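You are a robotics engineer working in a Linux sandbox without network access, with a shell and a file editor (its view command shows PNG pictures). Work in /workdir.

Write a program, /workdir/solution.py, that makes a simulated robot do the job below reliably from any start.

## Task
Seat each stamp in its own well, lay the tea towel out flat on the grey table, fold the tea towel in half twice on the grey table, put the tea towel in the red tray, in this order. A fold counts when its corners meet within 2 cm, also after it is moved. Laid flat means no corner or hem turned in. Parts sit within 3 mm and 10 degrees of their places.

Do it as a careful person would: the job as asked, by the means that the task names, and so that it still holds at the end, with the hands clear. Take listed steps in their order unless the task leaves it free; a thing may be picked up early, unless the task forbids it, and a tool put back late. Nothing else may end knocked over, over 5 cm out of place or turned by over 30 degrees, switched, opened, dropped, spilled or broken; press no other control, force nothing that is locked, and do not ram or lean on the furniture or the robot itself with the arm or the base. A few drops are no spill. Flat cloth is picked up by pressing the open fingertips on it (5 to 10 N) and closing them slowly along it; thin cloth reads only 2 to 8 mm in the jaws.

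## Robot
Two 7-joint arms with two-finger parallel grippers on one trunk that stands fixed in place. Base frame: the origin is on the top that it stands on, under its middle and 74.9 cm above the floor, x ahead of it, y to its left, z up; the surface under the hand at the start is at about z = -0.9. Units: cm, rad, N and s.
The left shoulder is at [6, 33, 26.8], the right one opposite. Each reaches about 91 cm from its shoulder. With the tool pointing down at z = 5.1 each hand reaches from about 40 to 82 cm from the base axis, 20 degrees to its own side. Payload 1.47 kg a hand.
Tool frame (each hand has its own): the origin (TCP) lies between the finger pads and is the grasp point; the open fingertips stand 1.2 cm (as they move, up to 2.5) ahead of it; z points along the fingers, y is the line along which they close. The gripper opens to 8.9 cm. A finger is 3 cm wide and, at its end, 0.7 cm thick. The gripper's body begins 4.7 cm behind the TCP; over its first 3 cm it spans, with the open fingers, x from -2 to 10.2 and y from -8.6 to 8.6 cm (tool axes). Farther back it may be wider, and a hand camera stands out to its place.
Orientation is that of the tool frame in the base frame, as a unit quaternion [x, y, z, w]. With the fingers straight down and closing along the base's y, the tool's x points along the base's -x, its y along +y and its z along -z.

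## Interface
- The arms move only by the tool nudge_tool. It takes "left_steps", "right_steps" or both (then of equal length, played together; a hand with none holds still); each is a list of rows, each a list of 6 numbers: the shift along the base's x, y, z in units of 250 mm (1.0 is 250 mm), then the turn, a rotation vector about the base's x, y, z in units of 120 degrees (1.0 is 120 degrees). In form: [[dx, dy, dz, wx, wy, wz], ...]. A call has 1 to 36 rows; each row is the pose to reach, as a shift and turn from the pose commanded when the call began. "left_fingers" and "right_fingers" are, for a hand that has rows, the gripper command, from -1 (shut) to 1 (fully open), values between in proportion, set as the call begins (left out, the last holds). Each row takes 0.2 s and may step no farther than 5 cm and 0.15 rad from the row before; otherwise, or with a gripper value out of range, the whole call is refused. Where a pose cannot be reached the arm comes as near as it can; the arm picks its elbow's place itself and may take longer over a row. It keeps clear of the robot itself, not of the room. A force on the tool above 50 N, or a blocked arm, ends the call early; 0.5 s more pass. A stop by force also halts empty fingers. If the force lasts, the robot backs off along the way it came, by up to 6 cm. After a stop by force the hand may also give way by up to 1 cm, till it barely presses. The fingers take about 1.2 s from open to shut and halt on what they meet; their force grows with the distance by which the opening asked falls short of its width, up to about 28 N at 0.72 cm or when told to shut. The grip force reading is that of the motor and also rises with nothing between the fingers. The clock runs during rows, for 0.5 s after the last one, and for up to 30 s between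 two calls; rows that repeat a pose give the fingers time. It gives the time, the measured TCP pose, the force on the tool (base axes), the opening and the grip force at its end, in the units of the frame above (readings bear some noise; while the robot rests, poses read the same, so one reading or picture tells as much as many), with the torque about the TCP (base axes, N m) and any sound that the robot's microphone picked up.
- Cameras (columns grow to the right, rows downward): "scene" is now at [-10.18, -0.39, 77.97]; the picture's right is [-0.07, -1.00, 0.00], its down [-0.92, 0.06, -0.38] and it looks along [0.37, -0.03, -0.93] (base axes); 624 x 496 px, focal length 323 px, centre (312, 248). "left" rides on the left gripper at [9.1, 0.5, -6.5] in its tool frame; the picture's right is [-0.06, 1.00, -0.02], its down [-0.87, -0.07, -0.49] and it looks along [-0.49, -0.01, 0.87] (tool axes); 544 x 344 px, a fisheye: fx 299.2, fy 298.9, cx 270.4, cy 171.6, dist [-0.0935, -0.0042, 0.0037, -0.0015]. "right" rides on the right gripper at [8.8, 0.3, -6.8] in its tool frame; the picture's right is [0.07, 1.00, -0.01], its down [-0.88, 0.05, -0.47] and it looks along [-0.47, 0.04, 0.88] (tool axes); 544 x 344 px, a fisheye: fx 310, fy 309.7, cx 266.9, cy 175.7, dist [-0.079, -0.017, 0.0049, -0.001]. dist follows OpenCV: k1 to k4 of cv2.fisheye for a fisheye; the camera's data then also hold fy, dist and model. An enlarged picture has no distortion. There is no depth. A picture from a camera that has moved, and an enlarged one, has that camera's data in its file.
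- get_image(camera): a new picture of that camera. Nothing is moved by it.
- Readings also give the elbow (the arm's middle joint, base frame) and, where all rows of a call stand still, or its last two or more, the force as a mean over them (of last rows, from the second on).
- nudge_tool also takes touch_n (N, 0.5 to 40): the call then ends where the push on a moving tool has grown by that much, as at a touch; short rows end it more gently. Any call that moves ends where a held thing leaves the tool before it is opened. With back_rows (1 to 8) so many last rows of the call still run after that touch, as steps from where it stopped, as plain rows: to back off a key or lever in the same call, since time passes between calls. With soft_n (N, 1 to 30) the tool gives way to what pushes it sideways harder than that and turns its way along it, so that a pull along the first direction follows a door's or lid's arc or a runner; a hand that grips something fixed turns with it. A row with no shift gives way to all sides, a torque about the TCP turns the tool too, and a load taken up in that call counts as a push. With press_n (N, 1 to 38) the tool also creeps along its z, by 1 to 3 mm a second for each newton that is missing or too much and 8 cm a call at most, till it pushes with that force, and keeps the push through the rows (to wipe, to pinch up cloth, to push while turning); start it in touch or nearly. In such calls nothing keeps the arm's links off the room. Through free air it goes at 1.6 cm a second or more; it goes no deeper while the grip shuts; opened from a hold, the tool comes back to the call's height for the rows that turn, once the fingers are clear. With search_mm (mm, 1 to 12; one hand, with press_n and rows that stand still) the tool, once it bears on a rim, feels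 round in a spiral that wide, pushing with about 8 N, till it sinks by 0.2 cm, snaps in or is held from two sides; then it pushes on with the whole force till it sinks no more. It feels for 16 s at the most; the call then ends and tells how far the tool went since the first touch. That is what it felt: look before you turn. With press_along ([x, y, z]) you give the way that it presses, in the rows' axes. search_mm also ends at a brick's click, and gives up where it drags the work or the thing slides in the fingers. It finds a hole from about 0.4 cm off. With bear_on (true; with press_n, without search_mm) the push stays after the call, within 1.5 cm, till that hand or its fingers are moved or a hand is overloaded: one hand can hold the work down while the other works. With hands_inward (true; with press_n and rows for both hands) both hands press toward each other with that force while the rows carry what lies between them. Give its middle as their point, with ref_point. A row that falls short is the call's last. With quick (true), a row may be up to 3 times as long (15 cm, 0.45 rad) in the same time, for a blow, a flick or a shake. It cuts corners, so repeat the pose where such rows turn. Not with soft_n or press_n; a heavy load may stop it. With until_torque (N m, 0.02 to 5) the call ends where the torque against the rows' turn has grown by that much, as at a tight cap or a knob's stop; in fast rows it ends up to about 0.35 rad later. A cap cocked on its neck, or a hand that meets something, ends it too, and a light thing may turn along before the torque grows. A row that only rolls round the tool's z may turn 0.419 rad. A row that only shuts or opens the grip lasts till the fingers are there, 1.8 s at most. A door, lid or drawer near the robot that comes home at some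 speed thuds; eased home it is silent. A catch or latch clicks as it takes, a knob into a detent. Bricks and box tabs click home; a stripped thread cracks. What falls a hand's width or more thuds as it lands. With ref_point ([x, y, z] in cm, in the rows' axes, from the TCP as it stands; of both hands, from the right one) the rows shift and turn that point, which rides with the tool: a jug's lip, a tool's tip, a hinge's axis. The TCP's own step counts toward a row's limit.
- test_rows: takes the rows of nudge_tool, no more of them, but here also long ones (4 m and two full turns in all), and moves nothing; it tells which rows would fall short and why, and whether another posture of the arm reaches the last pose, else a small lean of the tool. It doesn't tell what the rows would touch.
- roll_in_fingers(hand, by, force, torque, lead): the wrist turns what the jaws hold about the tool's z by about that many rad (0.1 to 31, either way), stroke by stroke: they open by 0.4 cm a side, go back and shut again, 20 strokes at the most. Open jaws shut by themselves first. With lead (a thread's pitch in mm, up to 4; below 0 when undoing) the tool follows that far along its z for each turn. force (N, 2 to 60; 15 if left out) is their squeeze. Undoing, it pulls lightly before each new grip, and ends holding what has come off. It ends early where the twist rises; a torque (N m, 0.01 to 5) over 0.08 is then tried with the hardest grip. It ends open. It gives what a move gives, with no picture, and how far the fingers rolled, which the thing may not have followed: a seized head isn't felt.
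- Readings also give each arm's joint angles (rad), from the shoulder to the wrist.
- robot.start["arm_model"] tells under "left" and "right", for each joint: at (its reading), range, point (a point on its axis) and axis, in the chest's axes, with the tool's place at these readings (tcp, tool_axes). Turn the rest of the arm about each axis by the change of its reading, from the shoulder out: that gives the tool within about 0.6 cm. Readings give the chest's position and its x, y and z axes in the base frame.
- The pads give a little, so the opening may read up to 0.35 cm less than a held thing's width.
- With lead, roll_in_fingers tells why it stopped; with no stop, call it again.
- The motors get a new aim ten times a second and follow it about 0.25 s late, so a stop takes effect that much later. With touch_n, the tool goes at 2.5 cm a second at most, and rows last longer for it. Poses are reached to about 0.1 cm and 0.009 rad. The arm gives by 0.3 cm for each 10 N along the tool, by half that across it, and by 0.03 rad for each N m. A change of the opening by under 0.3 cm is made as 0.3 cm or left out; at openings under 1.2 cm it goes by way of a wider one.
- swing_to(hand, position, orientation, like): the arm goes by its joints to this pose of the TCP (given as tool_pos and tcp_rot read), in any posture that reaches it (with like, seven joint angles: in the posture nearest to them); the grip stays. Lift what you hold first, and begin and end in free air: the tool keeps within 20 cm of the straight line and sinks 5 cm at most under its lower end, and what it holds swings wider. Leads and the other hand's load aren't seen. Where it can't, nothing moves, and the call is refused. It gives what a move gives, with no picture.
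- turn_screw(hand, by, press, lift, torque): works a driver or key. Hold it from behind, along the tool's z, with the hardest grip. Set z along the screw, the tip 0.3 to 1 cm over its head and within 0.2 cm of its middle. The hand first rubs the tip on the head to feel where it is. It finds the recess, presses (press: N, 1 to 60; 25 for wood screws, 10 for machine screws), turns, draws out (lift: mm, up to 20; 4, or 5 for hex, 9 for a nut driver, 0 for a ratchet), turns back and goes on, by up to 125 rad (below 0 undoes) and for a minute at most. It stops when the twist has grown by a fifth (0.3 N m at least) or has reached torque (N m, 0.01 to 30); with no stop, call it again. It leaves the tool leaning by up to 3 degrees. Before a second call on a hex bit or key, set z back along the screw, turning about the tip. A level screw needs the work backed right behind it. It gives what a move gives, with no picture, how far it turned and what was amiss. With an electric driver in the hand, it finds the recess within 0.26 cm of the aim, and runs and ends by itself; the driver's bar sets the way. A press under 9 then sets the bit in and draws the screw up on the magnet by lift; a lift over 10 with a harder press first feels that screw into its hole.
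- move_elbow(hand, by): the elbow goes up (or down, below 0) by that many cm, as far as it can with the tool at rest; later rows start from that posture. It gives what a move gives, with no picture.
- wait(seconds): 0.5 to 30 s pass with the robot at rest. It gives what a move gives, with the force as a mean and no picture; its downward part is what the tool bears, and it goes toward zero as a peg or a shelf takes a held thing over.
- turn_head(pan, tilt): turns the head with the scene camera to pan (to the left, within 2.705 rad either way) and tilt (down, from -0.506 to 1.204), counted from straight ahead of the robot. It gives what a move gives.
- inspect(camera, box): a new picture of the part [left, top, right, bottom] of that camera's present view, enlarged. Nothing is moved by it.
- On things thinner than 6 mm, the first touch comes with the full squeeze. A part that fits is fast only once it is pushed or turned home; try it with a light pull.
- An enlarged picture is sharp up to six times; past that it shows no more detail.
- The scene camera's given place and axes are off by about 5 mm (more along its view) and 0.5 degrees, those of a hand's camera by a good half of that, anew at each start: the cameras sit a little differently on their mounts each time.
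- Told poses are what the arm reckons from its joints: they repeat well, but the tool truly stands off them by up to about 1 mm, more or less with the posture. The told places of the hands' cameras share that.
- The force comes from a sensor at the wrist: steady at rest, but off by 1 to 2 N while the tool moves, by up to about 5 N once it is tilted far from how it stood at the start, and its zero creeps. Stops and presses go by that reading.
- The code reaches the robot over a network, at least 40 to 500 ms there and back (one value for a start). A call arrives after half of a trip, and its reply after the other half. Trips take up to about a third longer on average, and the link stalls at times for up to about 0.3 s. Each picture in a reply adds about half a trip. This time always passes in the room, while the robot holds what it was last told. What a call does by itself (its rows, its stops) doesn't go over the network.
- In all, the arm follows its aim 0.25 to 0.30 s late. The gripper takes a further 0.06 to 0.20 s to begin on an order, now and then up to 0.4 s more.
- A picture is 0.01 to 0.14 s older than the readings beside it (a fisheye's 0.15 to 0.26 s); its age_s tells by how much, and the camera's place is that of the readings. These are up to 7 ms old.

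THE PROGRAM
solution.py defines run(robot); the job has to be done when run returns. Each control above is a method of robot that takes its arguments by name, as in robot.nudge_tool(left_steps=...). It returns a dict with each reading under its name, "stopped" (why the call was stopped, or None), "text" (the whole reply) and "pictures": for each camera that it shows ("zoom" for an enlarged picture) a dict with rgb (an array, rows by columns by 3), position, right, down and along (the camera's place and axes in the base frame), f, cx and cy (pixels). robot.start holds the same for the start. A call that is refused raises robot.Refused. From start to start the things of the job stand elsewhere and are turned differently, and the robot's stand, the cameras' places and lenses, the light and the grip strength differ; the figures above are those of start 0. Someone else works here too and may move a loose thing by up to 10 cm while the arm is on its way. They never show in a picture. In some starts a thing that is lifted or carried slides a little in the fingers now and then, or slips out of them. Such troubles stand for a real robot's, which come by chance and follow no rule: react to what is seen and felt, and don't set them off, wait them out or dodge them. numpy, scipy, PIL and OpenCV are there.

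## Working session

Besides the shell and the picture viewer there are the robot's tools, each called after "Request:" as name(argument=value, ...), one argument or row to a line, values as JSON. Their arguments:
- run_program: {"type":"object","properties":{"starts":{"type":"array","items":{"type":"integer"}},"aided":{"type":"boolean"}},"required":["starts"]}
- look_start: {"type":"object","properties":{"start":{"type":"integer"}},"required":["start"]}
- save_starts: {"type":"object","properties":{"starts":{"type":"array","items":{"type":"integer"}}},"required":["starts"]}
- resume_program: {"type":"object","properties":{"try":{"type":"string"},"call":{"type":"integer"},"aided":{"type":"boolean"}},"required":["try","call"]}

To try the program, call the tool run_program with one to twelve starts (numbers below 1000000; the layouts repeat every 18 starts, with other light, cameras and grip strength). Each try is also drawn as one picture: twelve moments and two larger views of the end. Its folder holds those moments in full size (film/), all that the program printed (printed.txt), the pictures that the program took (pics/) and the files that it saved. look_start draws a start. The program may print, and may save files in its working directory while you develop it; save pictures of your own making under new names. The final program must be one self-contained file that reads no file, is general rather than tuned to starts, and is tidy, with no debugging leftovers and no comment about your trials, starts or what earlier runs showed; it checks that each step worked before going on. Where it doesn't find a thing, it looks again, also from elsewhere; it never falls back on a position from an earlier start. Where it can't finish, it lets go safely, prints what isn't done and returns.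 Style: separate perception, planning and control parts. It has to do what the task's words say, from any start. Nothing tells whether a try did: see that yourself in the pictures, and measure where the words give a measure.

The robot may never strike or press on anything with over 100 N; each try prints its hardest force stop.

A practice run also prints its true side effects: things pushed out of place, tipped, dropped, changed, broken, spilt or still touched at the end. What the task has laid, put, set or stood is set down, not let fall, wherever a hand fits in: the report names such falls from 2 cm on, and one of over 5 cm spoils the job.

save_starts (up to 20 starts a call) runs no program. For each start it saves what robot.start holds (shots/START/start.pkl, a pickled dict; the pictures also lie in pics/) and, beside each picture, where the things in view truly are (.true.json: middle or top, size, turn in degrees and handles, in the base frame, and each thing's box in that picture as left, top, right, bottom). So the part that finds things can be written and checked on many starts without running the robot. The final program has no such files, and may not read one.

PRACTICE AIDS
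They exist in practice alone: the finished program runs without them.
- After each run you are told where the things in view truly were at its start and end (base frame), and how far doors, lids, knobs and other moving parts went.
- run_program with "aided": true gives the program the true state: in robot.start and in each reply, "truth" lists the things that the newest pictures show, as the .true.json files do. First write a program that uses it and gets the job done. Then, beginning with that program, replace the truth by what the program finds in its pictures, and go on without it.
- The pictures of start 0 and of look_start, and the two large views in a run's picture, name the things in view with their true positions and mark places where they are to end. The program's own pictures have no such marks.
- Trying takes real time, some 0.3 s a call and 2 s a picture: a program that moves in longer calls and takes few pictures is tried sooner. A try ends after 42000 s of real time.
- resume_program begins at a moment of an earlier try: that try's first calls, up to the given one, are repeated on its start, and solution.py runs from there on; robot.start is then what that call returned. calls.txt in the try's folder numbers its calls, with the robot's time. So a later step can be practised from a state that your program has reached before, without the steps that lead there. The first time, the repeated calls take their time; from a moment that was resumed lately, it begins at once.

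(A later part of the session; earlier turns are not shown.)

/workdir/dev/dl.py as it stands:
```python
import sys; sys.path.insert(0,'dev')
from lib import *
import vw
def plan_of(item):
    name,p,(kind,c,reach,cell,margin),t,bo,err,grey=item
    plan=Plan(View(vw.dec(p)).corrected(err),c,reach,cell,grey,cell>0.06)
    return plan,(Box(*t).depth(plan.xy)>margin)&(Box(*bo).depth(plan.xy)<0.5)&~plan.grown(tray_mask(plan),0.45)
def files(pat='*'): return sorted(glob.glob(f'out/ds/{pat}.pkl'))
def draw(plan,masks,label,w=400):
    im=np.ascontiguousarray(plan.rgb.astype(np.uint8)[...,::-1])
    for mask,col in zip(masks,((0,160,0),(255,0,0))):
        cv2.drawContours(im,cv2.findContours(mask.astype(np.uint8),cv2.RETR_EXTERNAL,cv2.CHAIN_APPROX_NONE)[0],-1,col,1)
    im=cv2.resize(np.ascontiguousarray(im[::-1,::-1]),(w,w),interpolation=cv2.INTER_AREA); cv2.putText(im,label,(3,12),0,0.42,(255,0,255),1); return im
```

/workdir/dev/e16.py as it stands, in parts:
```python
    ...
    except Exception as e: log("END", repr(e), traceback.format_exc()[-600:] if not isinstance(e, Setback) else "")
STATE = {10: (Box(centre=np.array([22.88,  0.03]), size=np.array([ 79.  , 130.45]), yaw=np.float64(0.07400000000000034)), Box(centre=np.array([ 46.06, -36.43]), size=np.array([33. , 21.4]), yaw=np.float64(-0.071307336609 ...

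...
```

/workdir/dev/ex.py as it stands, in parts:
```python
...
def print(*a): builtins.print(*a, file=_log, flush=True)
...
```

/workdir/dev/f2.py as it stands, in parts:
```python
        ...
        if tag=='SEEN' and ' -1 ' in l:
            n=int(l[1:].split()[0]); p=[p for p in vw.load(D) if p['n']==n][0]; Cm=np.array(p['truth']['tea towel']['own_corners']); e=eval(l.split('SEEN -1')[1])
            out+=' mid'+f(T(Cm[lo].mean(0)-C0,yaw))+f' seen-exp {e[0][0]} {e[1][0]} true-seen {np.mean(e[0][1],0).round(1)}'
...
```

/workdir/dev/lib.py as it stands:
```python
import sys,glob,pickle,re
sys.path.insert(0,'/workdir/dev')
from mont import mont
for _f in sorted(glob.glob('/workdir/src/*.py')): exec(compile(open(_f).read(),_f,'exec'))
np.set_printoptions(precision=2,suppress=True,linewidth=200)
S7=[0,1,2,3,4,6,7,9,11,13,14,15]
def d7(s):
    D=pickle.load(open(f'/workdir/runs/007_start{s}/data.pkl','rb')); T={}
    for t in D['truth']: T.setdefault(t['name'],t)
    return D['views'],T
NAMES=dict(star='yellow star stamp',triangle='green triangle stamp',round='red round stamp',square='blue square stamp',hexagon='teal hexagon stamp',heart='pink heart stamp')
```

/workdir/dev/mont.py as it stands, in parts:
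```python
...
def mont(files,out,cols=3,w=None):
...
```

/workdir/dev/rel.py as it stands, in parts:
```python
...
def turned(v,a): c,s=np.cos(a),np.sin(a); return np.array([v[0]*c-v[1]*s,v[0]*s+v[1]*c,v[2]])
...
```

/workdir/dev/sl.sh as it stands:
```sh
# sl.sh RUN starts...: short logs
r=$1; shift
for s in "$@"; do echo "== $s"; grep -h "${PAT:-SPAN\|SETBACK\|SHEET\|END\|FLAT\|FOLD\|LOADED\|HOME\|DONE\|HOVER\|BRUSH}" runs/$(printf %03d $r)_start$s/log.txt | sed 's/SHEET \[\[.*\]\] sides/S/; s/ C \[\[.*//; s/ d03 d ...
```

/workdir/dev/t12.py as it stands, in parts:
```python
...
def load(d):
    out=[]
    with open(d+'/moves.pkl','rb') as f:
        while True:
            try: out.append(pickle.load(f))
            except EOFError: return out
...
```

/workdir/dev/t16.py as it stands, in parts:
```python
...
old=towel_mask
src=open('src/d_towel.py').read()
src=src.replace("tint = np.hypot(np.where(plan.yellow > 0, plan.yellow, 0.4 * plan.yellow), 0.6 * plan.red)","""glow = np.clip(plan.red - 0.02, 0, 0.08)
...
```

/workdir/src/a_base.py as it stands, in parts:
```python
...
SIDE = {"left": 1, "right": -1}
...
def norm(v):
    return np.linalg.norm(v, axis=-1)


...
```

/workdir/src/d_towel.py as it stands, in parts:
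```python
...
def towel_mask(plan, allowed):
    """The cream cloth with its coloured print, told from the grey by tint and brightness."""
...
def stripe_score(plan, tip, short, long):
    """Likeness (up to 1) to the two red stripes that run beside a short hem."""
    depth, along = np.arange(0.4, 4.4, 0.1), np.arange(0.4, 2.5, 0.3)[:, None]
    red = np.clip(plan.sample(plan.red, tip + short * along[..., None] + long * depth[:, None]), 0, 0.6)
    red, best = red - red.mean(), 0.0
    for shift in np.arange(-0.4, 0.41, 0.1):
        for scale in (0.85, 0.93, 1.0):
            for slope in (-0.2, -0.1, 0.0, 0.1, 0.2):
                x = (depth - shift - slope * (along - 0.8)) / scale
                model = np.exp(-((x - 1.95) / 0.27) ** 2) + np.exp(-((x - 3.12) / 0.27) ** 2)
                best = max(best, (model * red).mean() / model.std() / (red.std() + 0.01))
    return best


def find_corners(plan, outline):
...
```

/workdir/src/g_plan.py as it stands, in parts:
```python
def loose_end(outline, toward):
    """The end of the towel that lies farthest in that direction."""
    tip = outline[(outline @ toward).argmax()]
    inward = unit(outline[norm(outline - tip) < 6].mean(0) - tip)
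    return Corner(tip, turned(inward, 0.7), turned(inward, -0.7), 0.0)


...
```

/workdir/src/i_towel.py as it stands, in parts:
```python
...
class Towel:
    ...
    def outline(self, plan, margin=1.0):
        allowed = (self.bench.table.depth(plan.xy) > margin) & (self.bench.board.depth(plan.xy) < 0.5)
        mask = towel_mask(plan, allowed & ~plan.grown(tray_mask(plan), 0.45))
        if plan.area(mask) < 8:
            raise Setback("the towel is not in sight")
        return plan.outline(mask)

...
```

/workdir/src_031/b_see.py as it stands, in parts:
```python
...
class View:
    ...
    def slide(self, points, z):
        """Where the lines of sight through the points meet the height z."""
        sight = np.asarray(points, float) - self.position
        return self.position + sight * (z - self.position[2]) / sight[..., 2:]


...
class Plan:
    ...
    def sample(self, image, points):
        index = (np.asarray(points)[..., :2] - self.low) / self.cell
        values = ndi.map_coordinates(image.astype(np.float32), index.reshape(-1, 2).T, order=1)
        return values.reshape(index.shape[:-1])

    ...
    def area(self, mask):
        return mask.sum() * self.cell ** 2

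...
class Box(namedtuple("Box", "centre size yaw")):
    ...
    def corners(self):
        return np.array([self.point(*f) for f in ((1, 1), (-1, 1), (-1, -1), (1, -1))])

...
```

View /workdir/out/m.png

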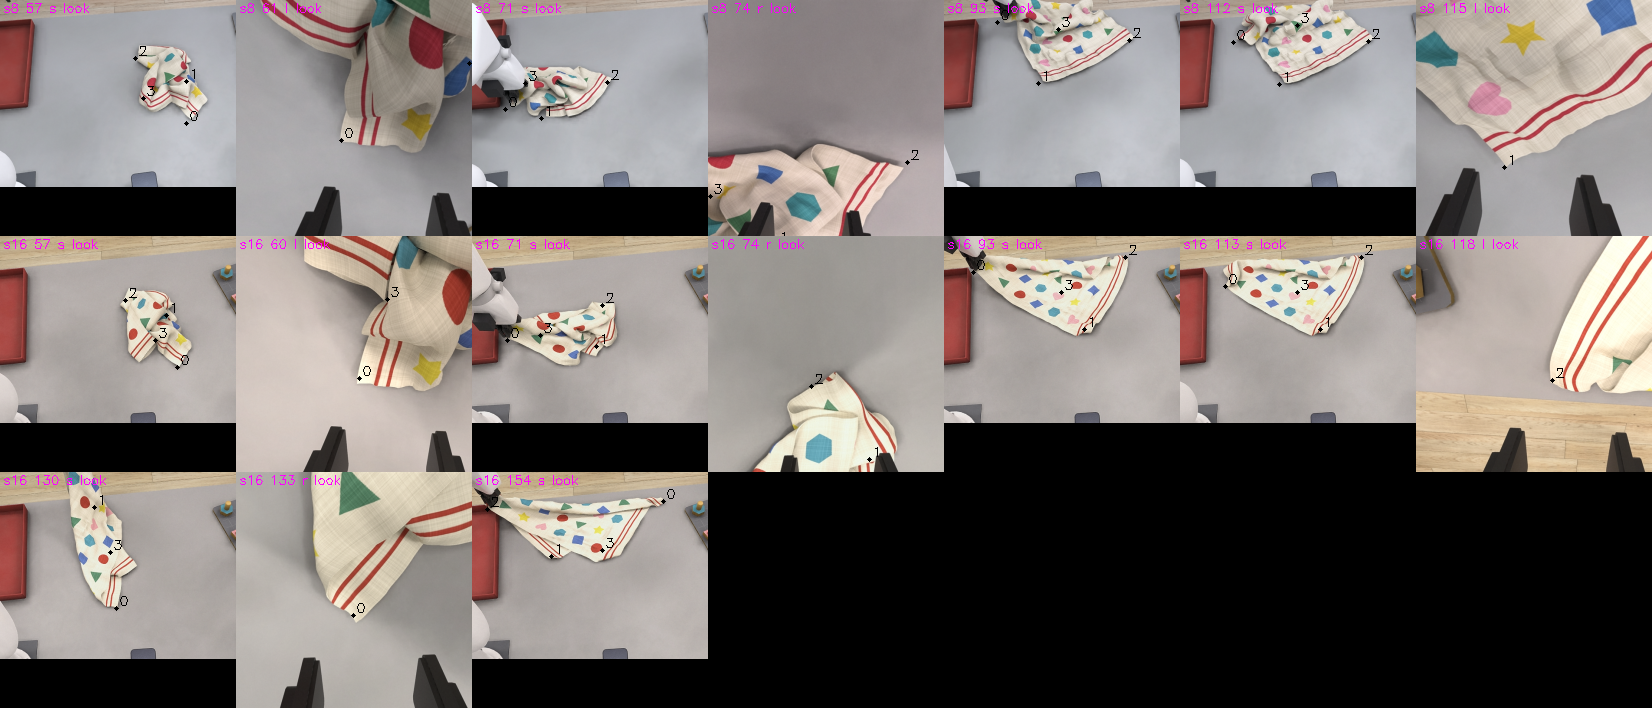

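```bash
cd /workdir && cat > dev/t18.py <<'EOF'
from dl import *
R=[]
for f in files():
    for it in pickle.load(open(f,'rb')):
        if it[2][0] not in('look','take') or 'tea towel' not in it[1]['truth']: continue
        plan,allowed=plan_of(it); m=towel_mask(plan,allowed)
        if plan.area(m)<8: continue
        C=np.array(it[1]['truth']['tea towel']['own_corners']); C=plan.view.slide(C,plan.z)[:,:2]
        for c in find_corners(plan,plan.outline(m)):
            if c.score<0.35: continue
            g=np.arange(-1.5,6,0.06); inw=turned(c.long,SIDE[c.hand]*np.pi/2); P=c.tip+g[:,None,None]*inw+g[None,:,None]*c.long
            crop=np.stack([plan.sample(plan.rgb[...,k],P) for k in (2,1,0)],-1).astype(np.uint8)
            g=np.arange(-8,8,0.08); P=c.tip+np.stack(np.meshgrid(g,g,indexing='ij'),-1)
            R.append((it[0],it[2][0],c.score,norm(C-c.tip).min(),crop,tuple(c),plan.sample(plan.red,P)))
pickle.dump(R,open('out/corners.pkl','wb'))
for kind in('look','take'):
    for lo,hi in((.35,.5),(.5,.6),(.6,.7),(.7,.75),(.75,.8),(.8,.85),(.85,1)):
        d=np.array([r[3] for r in R if r[1]==kind and lo<=r[2]<hi]); print(kind,lo,hi,'near',(d<2).sum(),'far',(d>=2).sum())
ims=[]
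for r in sorted(R,key=lambda r:(r[1],-r[2])):
    if 0.47<r[2]<0.8 or (r[2]>0.8 and r[3]>2.2):
        im=r[4].copy(); cv2.putText(im,f"{r[0]}{r[1][0]}",(1,10),0,0.36,(255,0,0),1); cv2.putText(im,f"{r[2]:.2f} d{r[3]:.1f}",(1,21),0,0.36,(255,0,0),1); ims.append(im)
print(len(ims)); mont(ims,'out/m.png',13)
EOF
python3 dev/t18.py
```

```text
look 0.35 0.5 near 8 far 44
look 0.5 0.6 near 12 far 13
look 0.6 0.7 near 9 far 7
look 0.7 0.75 near 8 far 1
look 0.75 0.8 near 11 far 3
look 0.8 0.85 near 22 far 7
look 0.85 1 near 95 far 30
take 0.35 0.5 near 8 far 47
take 0.5 0.6 near 1 far 14
take 0.6 0.7 near 1 far 4
take 0.7 0.75 near 4 far 3
take 0.75 0.8 near 5 far 5
take 0.8 0.85 near 10 far 11
take 0.85 1 near 62 far 47
213
```

View /workdir/out/m.png

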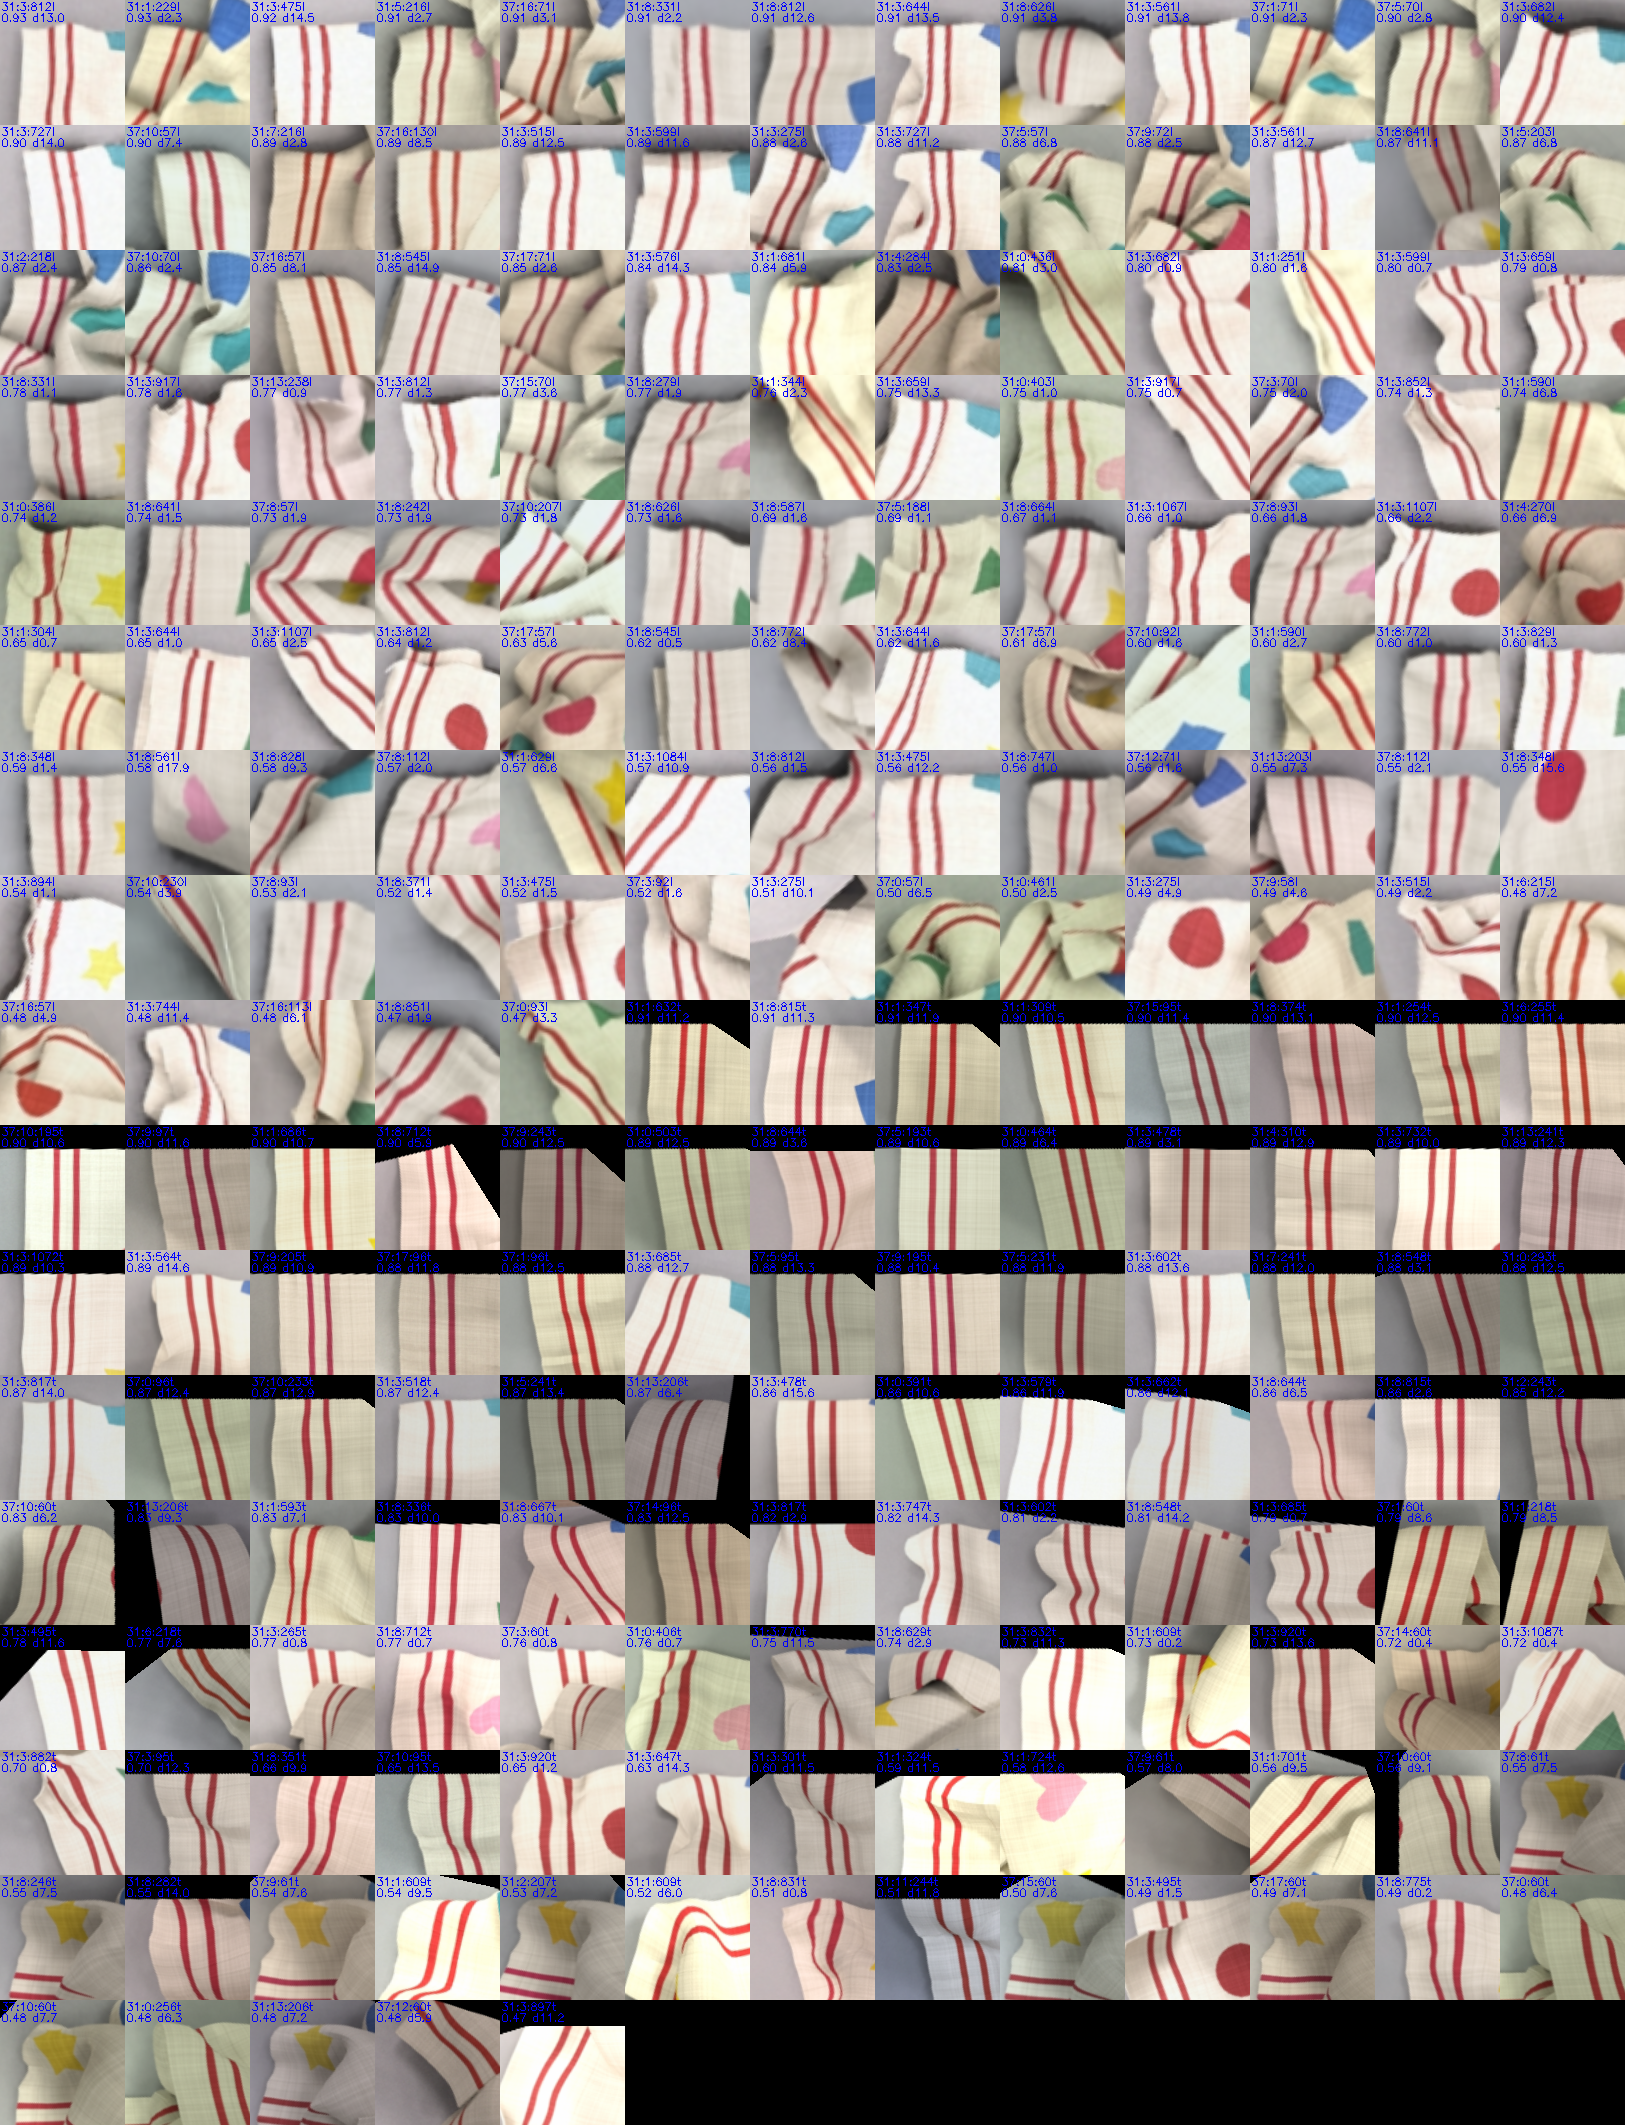

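```bash
cd /workdir && cat > dev/t19.py <<'EOF'
from dl import *
R=pickle.load(open('out/corners.pkl','rb'))
def sc(red0,c,shifts,scales):
    tip,short,long,_=c
    depth, along = np.arange(0.4, 5.0, 0.1), np.arange(0.4, 2.5, 0.3)[:, None]
    P=(short*along[...,None]+long*depth[:,None]+8)/0.08
    red=np.clip(ndi.map_coordinates(red0,P.reshape(-1,2).T,order=1).reshape(P.shape[:2]),0,0.6); red=red-red.mean(); best=(0,0,0)
    for shift in shifts:
        for scale in scales:
            for slope in (-0.2,-0.1,0,0.1,0.2):
                x=(depth-shift-slope*(along-0.8)-1.95)/scale
                model=np.exp(-(x/0.27)**2)+np.exp(-((x-1.17)/0.27)**2)
                best=max(best,((model*red).mean()/model.std()/(red.std()+0.01),shift,scale))
    return best
by={};N=[]
for r in R:
    b=sc(r[6],r[5],np.arange(-0.7,1.21,0.1),(0.85,0.95,1.05)); N.append(b[0])
    if r[3]<1.5 and b[0]>0.8: by.setdefault(r[0].split(':')[1],[]).append(b[1:])
for k,v in by.items(): v=np.array(v); print(k,len(v),'shift',np.percentile(v[:,0],[10,50,90]).round(1),'scale',v[:,1].mean().round(2))
print([(r[0],round(r[2],2),round(n,2),round(r[3],1)) for r,n in zip(R,N) if r[1]=='look' and (r[2]>.75)!=(n>.75)].__repr__().replace('np.float64','').replace('(0','0'))
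EOF
python3 dev/t19.py; grep -h "FLAT" runs/031_start8/log.txt runs/02[345]_start8/log.txt | cut -c1-100
```

```text
0 25 shift [-0.3 -0.1  0.2] scale 0.99
1 24 shift [-0.2 -0.   0.2] scale 0.98
11 4 shift [-0.   0.   0.3] scale 0.97
13 5 shift [-0.   0.1  0.2] scale 0.99
2 5 shift [-0.3  0.1  0.2] scale 0.95
3 25 shift [-0.5 -0.   0.4] scale 0.97
4 5 shift [-0.   0.1  0.3] scale 0.97
5 16 shift [-0.1 -0.   0.2] scale 0.99
6 5 shift [-0.1 -0.   0.2] scale 0.99
7 4 shift [-0.1  0.   0.2] scale 0.95
8 18 shift [-0.4 -0.   0.3] scale 0.99
10 14 shift [-0.3 -0.1  0.2] scale 1.0
12 4 shift [0.  0.1 0.4] scale 0.98
14 4 shift [-0.   0.   0.2] scale 0.95
15 4 shift [-0.1 -0.1 -0. ] scale 0.95
16 7 shift [-0.5 -0.1  0.1] scale 0.98
17 4 shift [-0.1 -0.1 -0. ] scale 0.95
9 12 shift [-0.2 -0.   0.2] scale 0.99
[('31:1:590', 0.74), 0.85), (6.8)), ('31:3:475', 0.52), 0.77), (1.5)), ('31:3:644', 0.65), 0.87), (1.0)), ('31:3:852', 0.74), 0.83), (1.3)), ('31:3:1084', 0.57), 0.76), (10.9)), ('31:6:215', 0.48), 0.81), (7.2)), ('31:8:242', 0.73), 0.8), (1.9)), ('31:8:545', 0.62), 0.84), 0.5)), ('31:8:626', 0.73), 0.77), (1.6)), ('31:8:664', 0.67), 0.76), (1.1)), ('31:8:747', 0.56), 0.78), (1.0)), ('31:8:772', 0.6), 0.79), (1.0)), ('37:3:70', 0.75), 0.78), (2.0)), ('37:8:57', 0.73), 0.8), (1.9)), ('37:8:93', 0.66), 0.83), (1.8)), ('37:8:112', 0.57), 0.81), (2.0))]
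[426 t=692] FLAT d03 d12 d01 d32 [31.1, 31.7, 43.1, 43.1] all 53.9 0.97 C [[56.2, -23.3, 0.8], [58.8
```

```bash
cd /workdir && python3 - <<'EOF'
s=open('src/d_towel.py').read()
s=s.replace("np.arange(0.4, 4.4, 0.1)","np.arange(0.4, 4.9, 0.1)")
s=s.replace("""np.arange(-0.4, 0.41, 0.1):
        for scale in (0.85, 0.93, 1.0):""","""np.arange(1.35, 3.0, 0.1):
        for scale in (0.85, 1.0):""").replace("for shift in np.arange(1.35","for first in np.arange(1.35")
s=s.replace("""                x = (depth - shift - slope * (along - 0.8)) / scale
                model = np.exp(-((x - 1.95) / 0.27) ** 2) + np.exp(-((x - 3.12) / 0.27) ** 2)""","""                x = (depth - first - slope * (along - 0.8)) / scale
                model = np.exp(-(x / 0.27) ** 2) + np.exp(-((x - 1.17) / 0.27) ** 2)""")
open('src/d_towel.py','w').write(s)
EOF
cat > dev/t20.py <<'EOF'
from dl import *
ims=[]
for f in files(sys.argv[1]):
    L=[it for it in pickle.load(open(f,'rb')) if it[2][0]=='look']
    for it in L[1:3]:
        plan,allowed=plan_of(it); m=towel_mask(plan,allowed); o=plan.outline(m); im=draw(plan,(),it[0],275)
        def px(p): q=(np.asarray(p[:2])-plan.low)/plan.cell/np.array(m.shape); return int(275*(1-q[1])),int(275*(1-q[0]))
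        for i,c in enumerate(plan.view.slide(np.array(it[1]['truth']['tea towel']['own_corners']),plan.z)): cv2.putText(im,str(i),px(c),0,0.4,(0,0,0),1); cv2.circle(im,px(c),1,(0,0,0),-1)
        for c in find_corners(plan,o):
            if c.true: cv2.circle(im,px(c.tip),5,(255,0,0) if c.hand=='left' else (0,160,0),1)
        if it is L[1]: cv2.drawMarker(im,px(loose_end(o,(1,-0.2)).tip),(255,0,255),0,8,1)
        ims.append(im[:220])
mont(ims,'out/m.png',6)
EOF
python3 dev/t20.py '037*'
```

```text
(no output)
```

View /workdir/out/m.png

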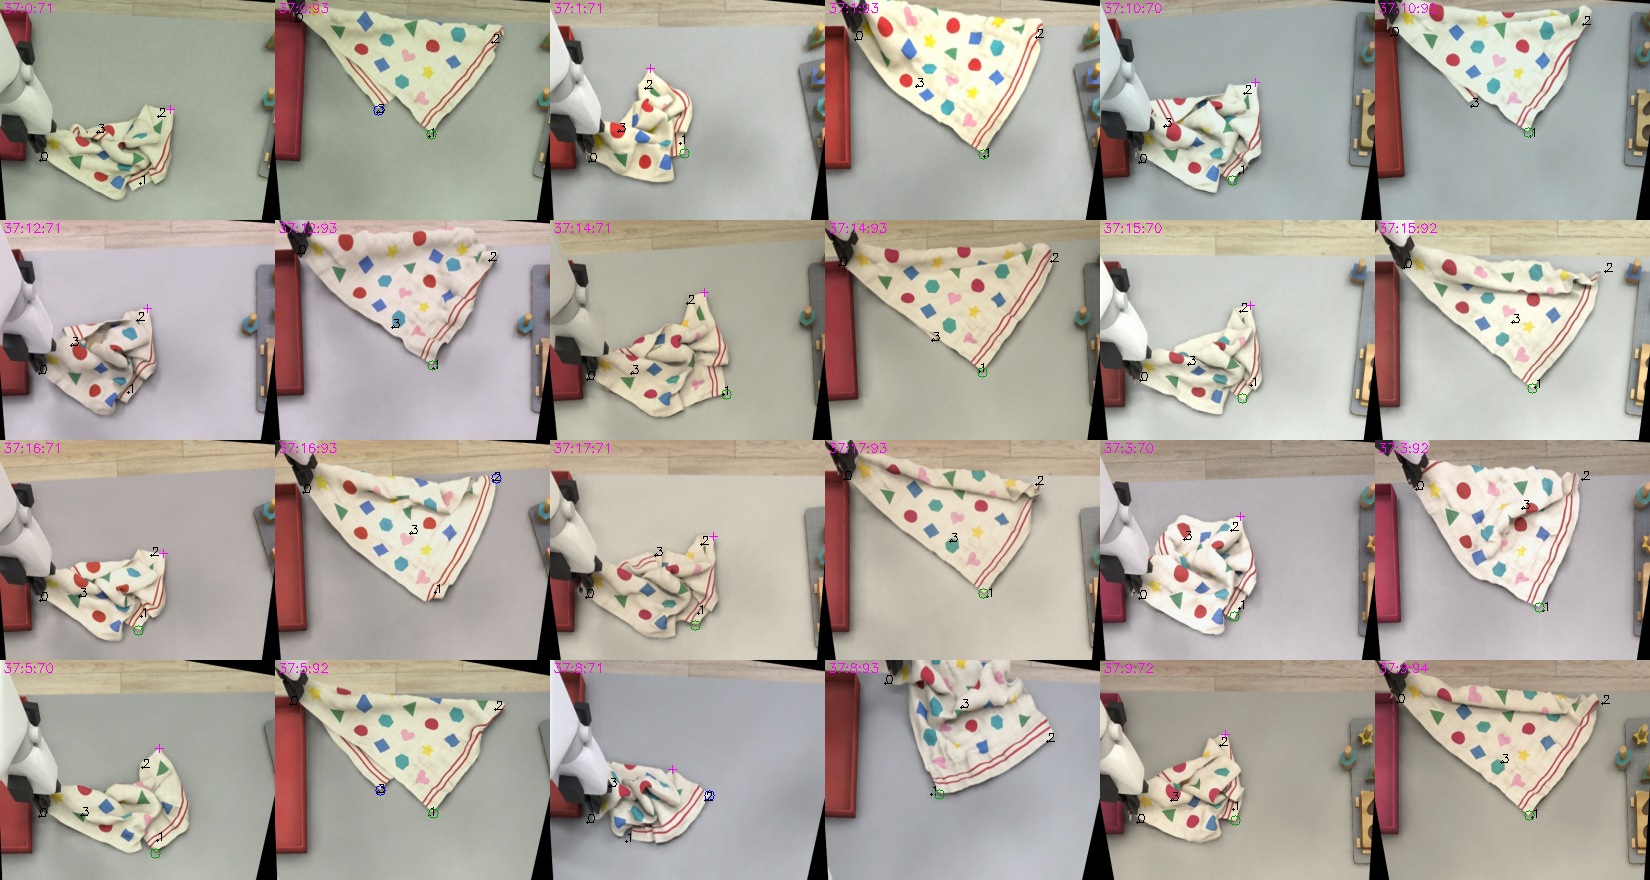

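```bash
cd /workdir && PAT='SHEET\|BRUSH\|SETB\|FLAT' sh dev/sl.sh 37 5 10 | head -40; python3 dev/mk.py 37 5:153,5:163,5:173,10:165,10:175 5 >/dev/null; python3 -c "
import cv2; a=cv2.imread('out/m.png'); cv2.imwrite('out/m.png',cv2.resize(a,None,fx=0.68,fy=0.68,interpolation=cv2.INTER_AREA))"
```

```text
== 5
[117] S [31.5 40.6 31.1 42.9] skew -2.9 gaps [1.1 0.0 0.6 1.2] dent 0.8
[129] S [31.2 43.4 31.0 42. ] skew -1.7 gaps [1.0 0.4 0.5 0.7] dent 0.7
[141] S [30.1 42.7 31.7 43.8 ] skew -2.1 gaps [0.4 0.3 0.4 1.2] dent 0.6
[153] S [30.6 43.6 31.9 43.6 ] skew -0.4 gaps [0.4 0.2 0.2 0.9 ] dent 0.6
[159] BRUSH 3
[163] S [30.6 43.7 31.7 43.0] skew 0.1 gaps [0.5 0.1 0.4 1.5] dent 1.2
[169] BRUSH 3
[173] S [30.6 43.8 31.7 42.6] skew 0.6 gaps [0.5 0.3 0.5 2.5] dent 2.1
[173] SETBACK a corner or a hem is turned in ['_sr2', 'run', '_smooth']
[252] S [31.8 41.7 31.3 43.3] skew 0.2 gaps [1.5 0.0 0.0 0.3] dent 0.5
[264] S [31.7 43.4 31.2 42.8] skew 0.4 gaps [1.4 0.1 0.0 0.3 ] dent 0.5
[270] BRUSH 0
[274] S [31.7 43.2 30.9 43.8] skew 0.6 gaps [0.6 0.1 0.1 0.0] dent 0.3
[275] FLAT [31.2, 31.0, 43.5, 43.1] all 53.5 1.0
[286] S [31.7 43.0 31.5 43.6] skew 0.0 gaps [0.6 0.1 0.1 0.1] dent 0.3
[335] S [15.6 43.2 15.6 44.2] skew 0.0 gaps [0.4 0.0 0.2 0.5] dent 0.4
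[346] S [15.6 43.1 15.7 44.2] skew 0.0 gaps [0.4 0.1 0.3 0.5] dent 0.4
[360] S [43.2 15.6 44.2 15.7] skew 0.2 gaps [0.0 0.3 0.5 0.4] dent 0.3
[409] S [21.6 17.6 22.5 16.2] skew -0.5 gaps [0.3 0.6 1.8 0.4] dent 1.1
[418] S [21.7 17.6 22.7 15.8] skew -0.5 gaps [0.5 0.6 1.9 0.4] dent 1.4
[450] S [22.8 16.5 21.7 17.7 ] skew -0.1 gaps [1.8 0.7 0.6 0.5] dent 1.6
== 10
[116] S [30.5 42.4 30.8 41.5] skew -2.9 gaps [0.2 0.1 0.4 1.3] dent 0.9
[129] S [29.8 42.0 31.1 43.3] skew -3.3 gaps [0.1 0.1 0.3 1.4] dent 1.1
[141] S [30.2 42.3 30.8 42.8] skew -3.4 gaps [0.0 0.0 0.3 1.3] dent 1.1
[153] S [30.9 43.6 31.4 43.3] skew -0.9 gaps [0.1 0.3 0.2 1.2 ] dent 0.3
[165] S [31.1 43.7 31.5 43.4] skew -0.4 gaps [0.1 0.1 0.3 1.2] dent 0.5
[171] BRUSH 3
[175] S [31.3 43.6 31.3 43.4] skew -0.4 gaps [0.1 0.1 0.4 0.1 ] dent 1.8
[175] SETBACK a corner or a hem is turned in ['_sr2', 'run', '_smooth']
[254] S [31.3 41.5 30.9 43.0] skew -1.3 gaps [0.3 0.2 1.0 0.4] dent 0.7
[266] S [30.8 43.6 31.2 42.8] skew -0.6 gaps [0.1 0.1 0.7 0.1] dent 0.6
[267] FLAT [30.2, 30.7, 43.0, 42.9] all 53.1 0.9
[278] S [31.1 43.0 31.4 42.9] skew -0.5 gaps [0.0 0.2 0.8 0.1] dent 0.6
[327] S [15.8 43.0 15.7 43.9] skew 0.7 gaps [0.7 0.3 0.1 0.4] dent 0.5
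[338] S [15.8 43.2 15.7 43.8 ] skew 0.3 gaps [0.5 0.3 0.1 0.4] dent 0.5
[352] S [42.9 15.5 43.3 16.1] skew -0.5 gaps [0.1 0.1 0.3 0.7] dent 0.6
[400] S [22.1 17.8 22.0 15.9] skew -0.4 gaps [0.5 0.5 2.2 0.1] dent 1.8
[409] S [22.3 17.8 22.0 15.7] skew -0.5 gaps [0.5 0.5 2.2 0.2] dent 1.6
```

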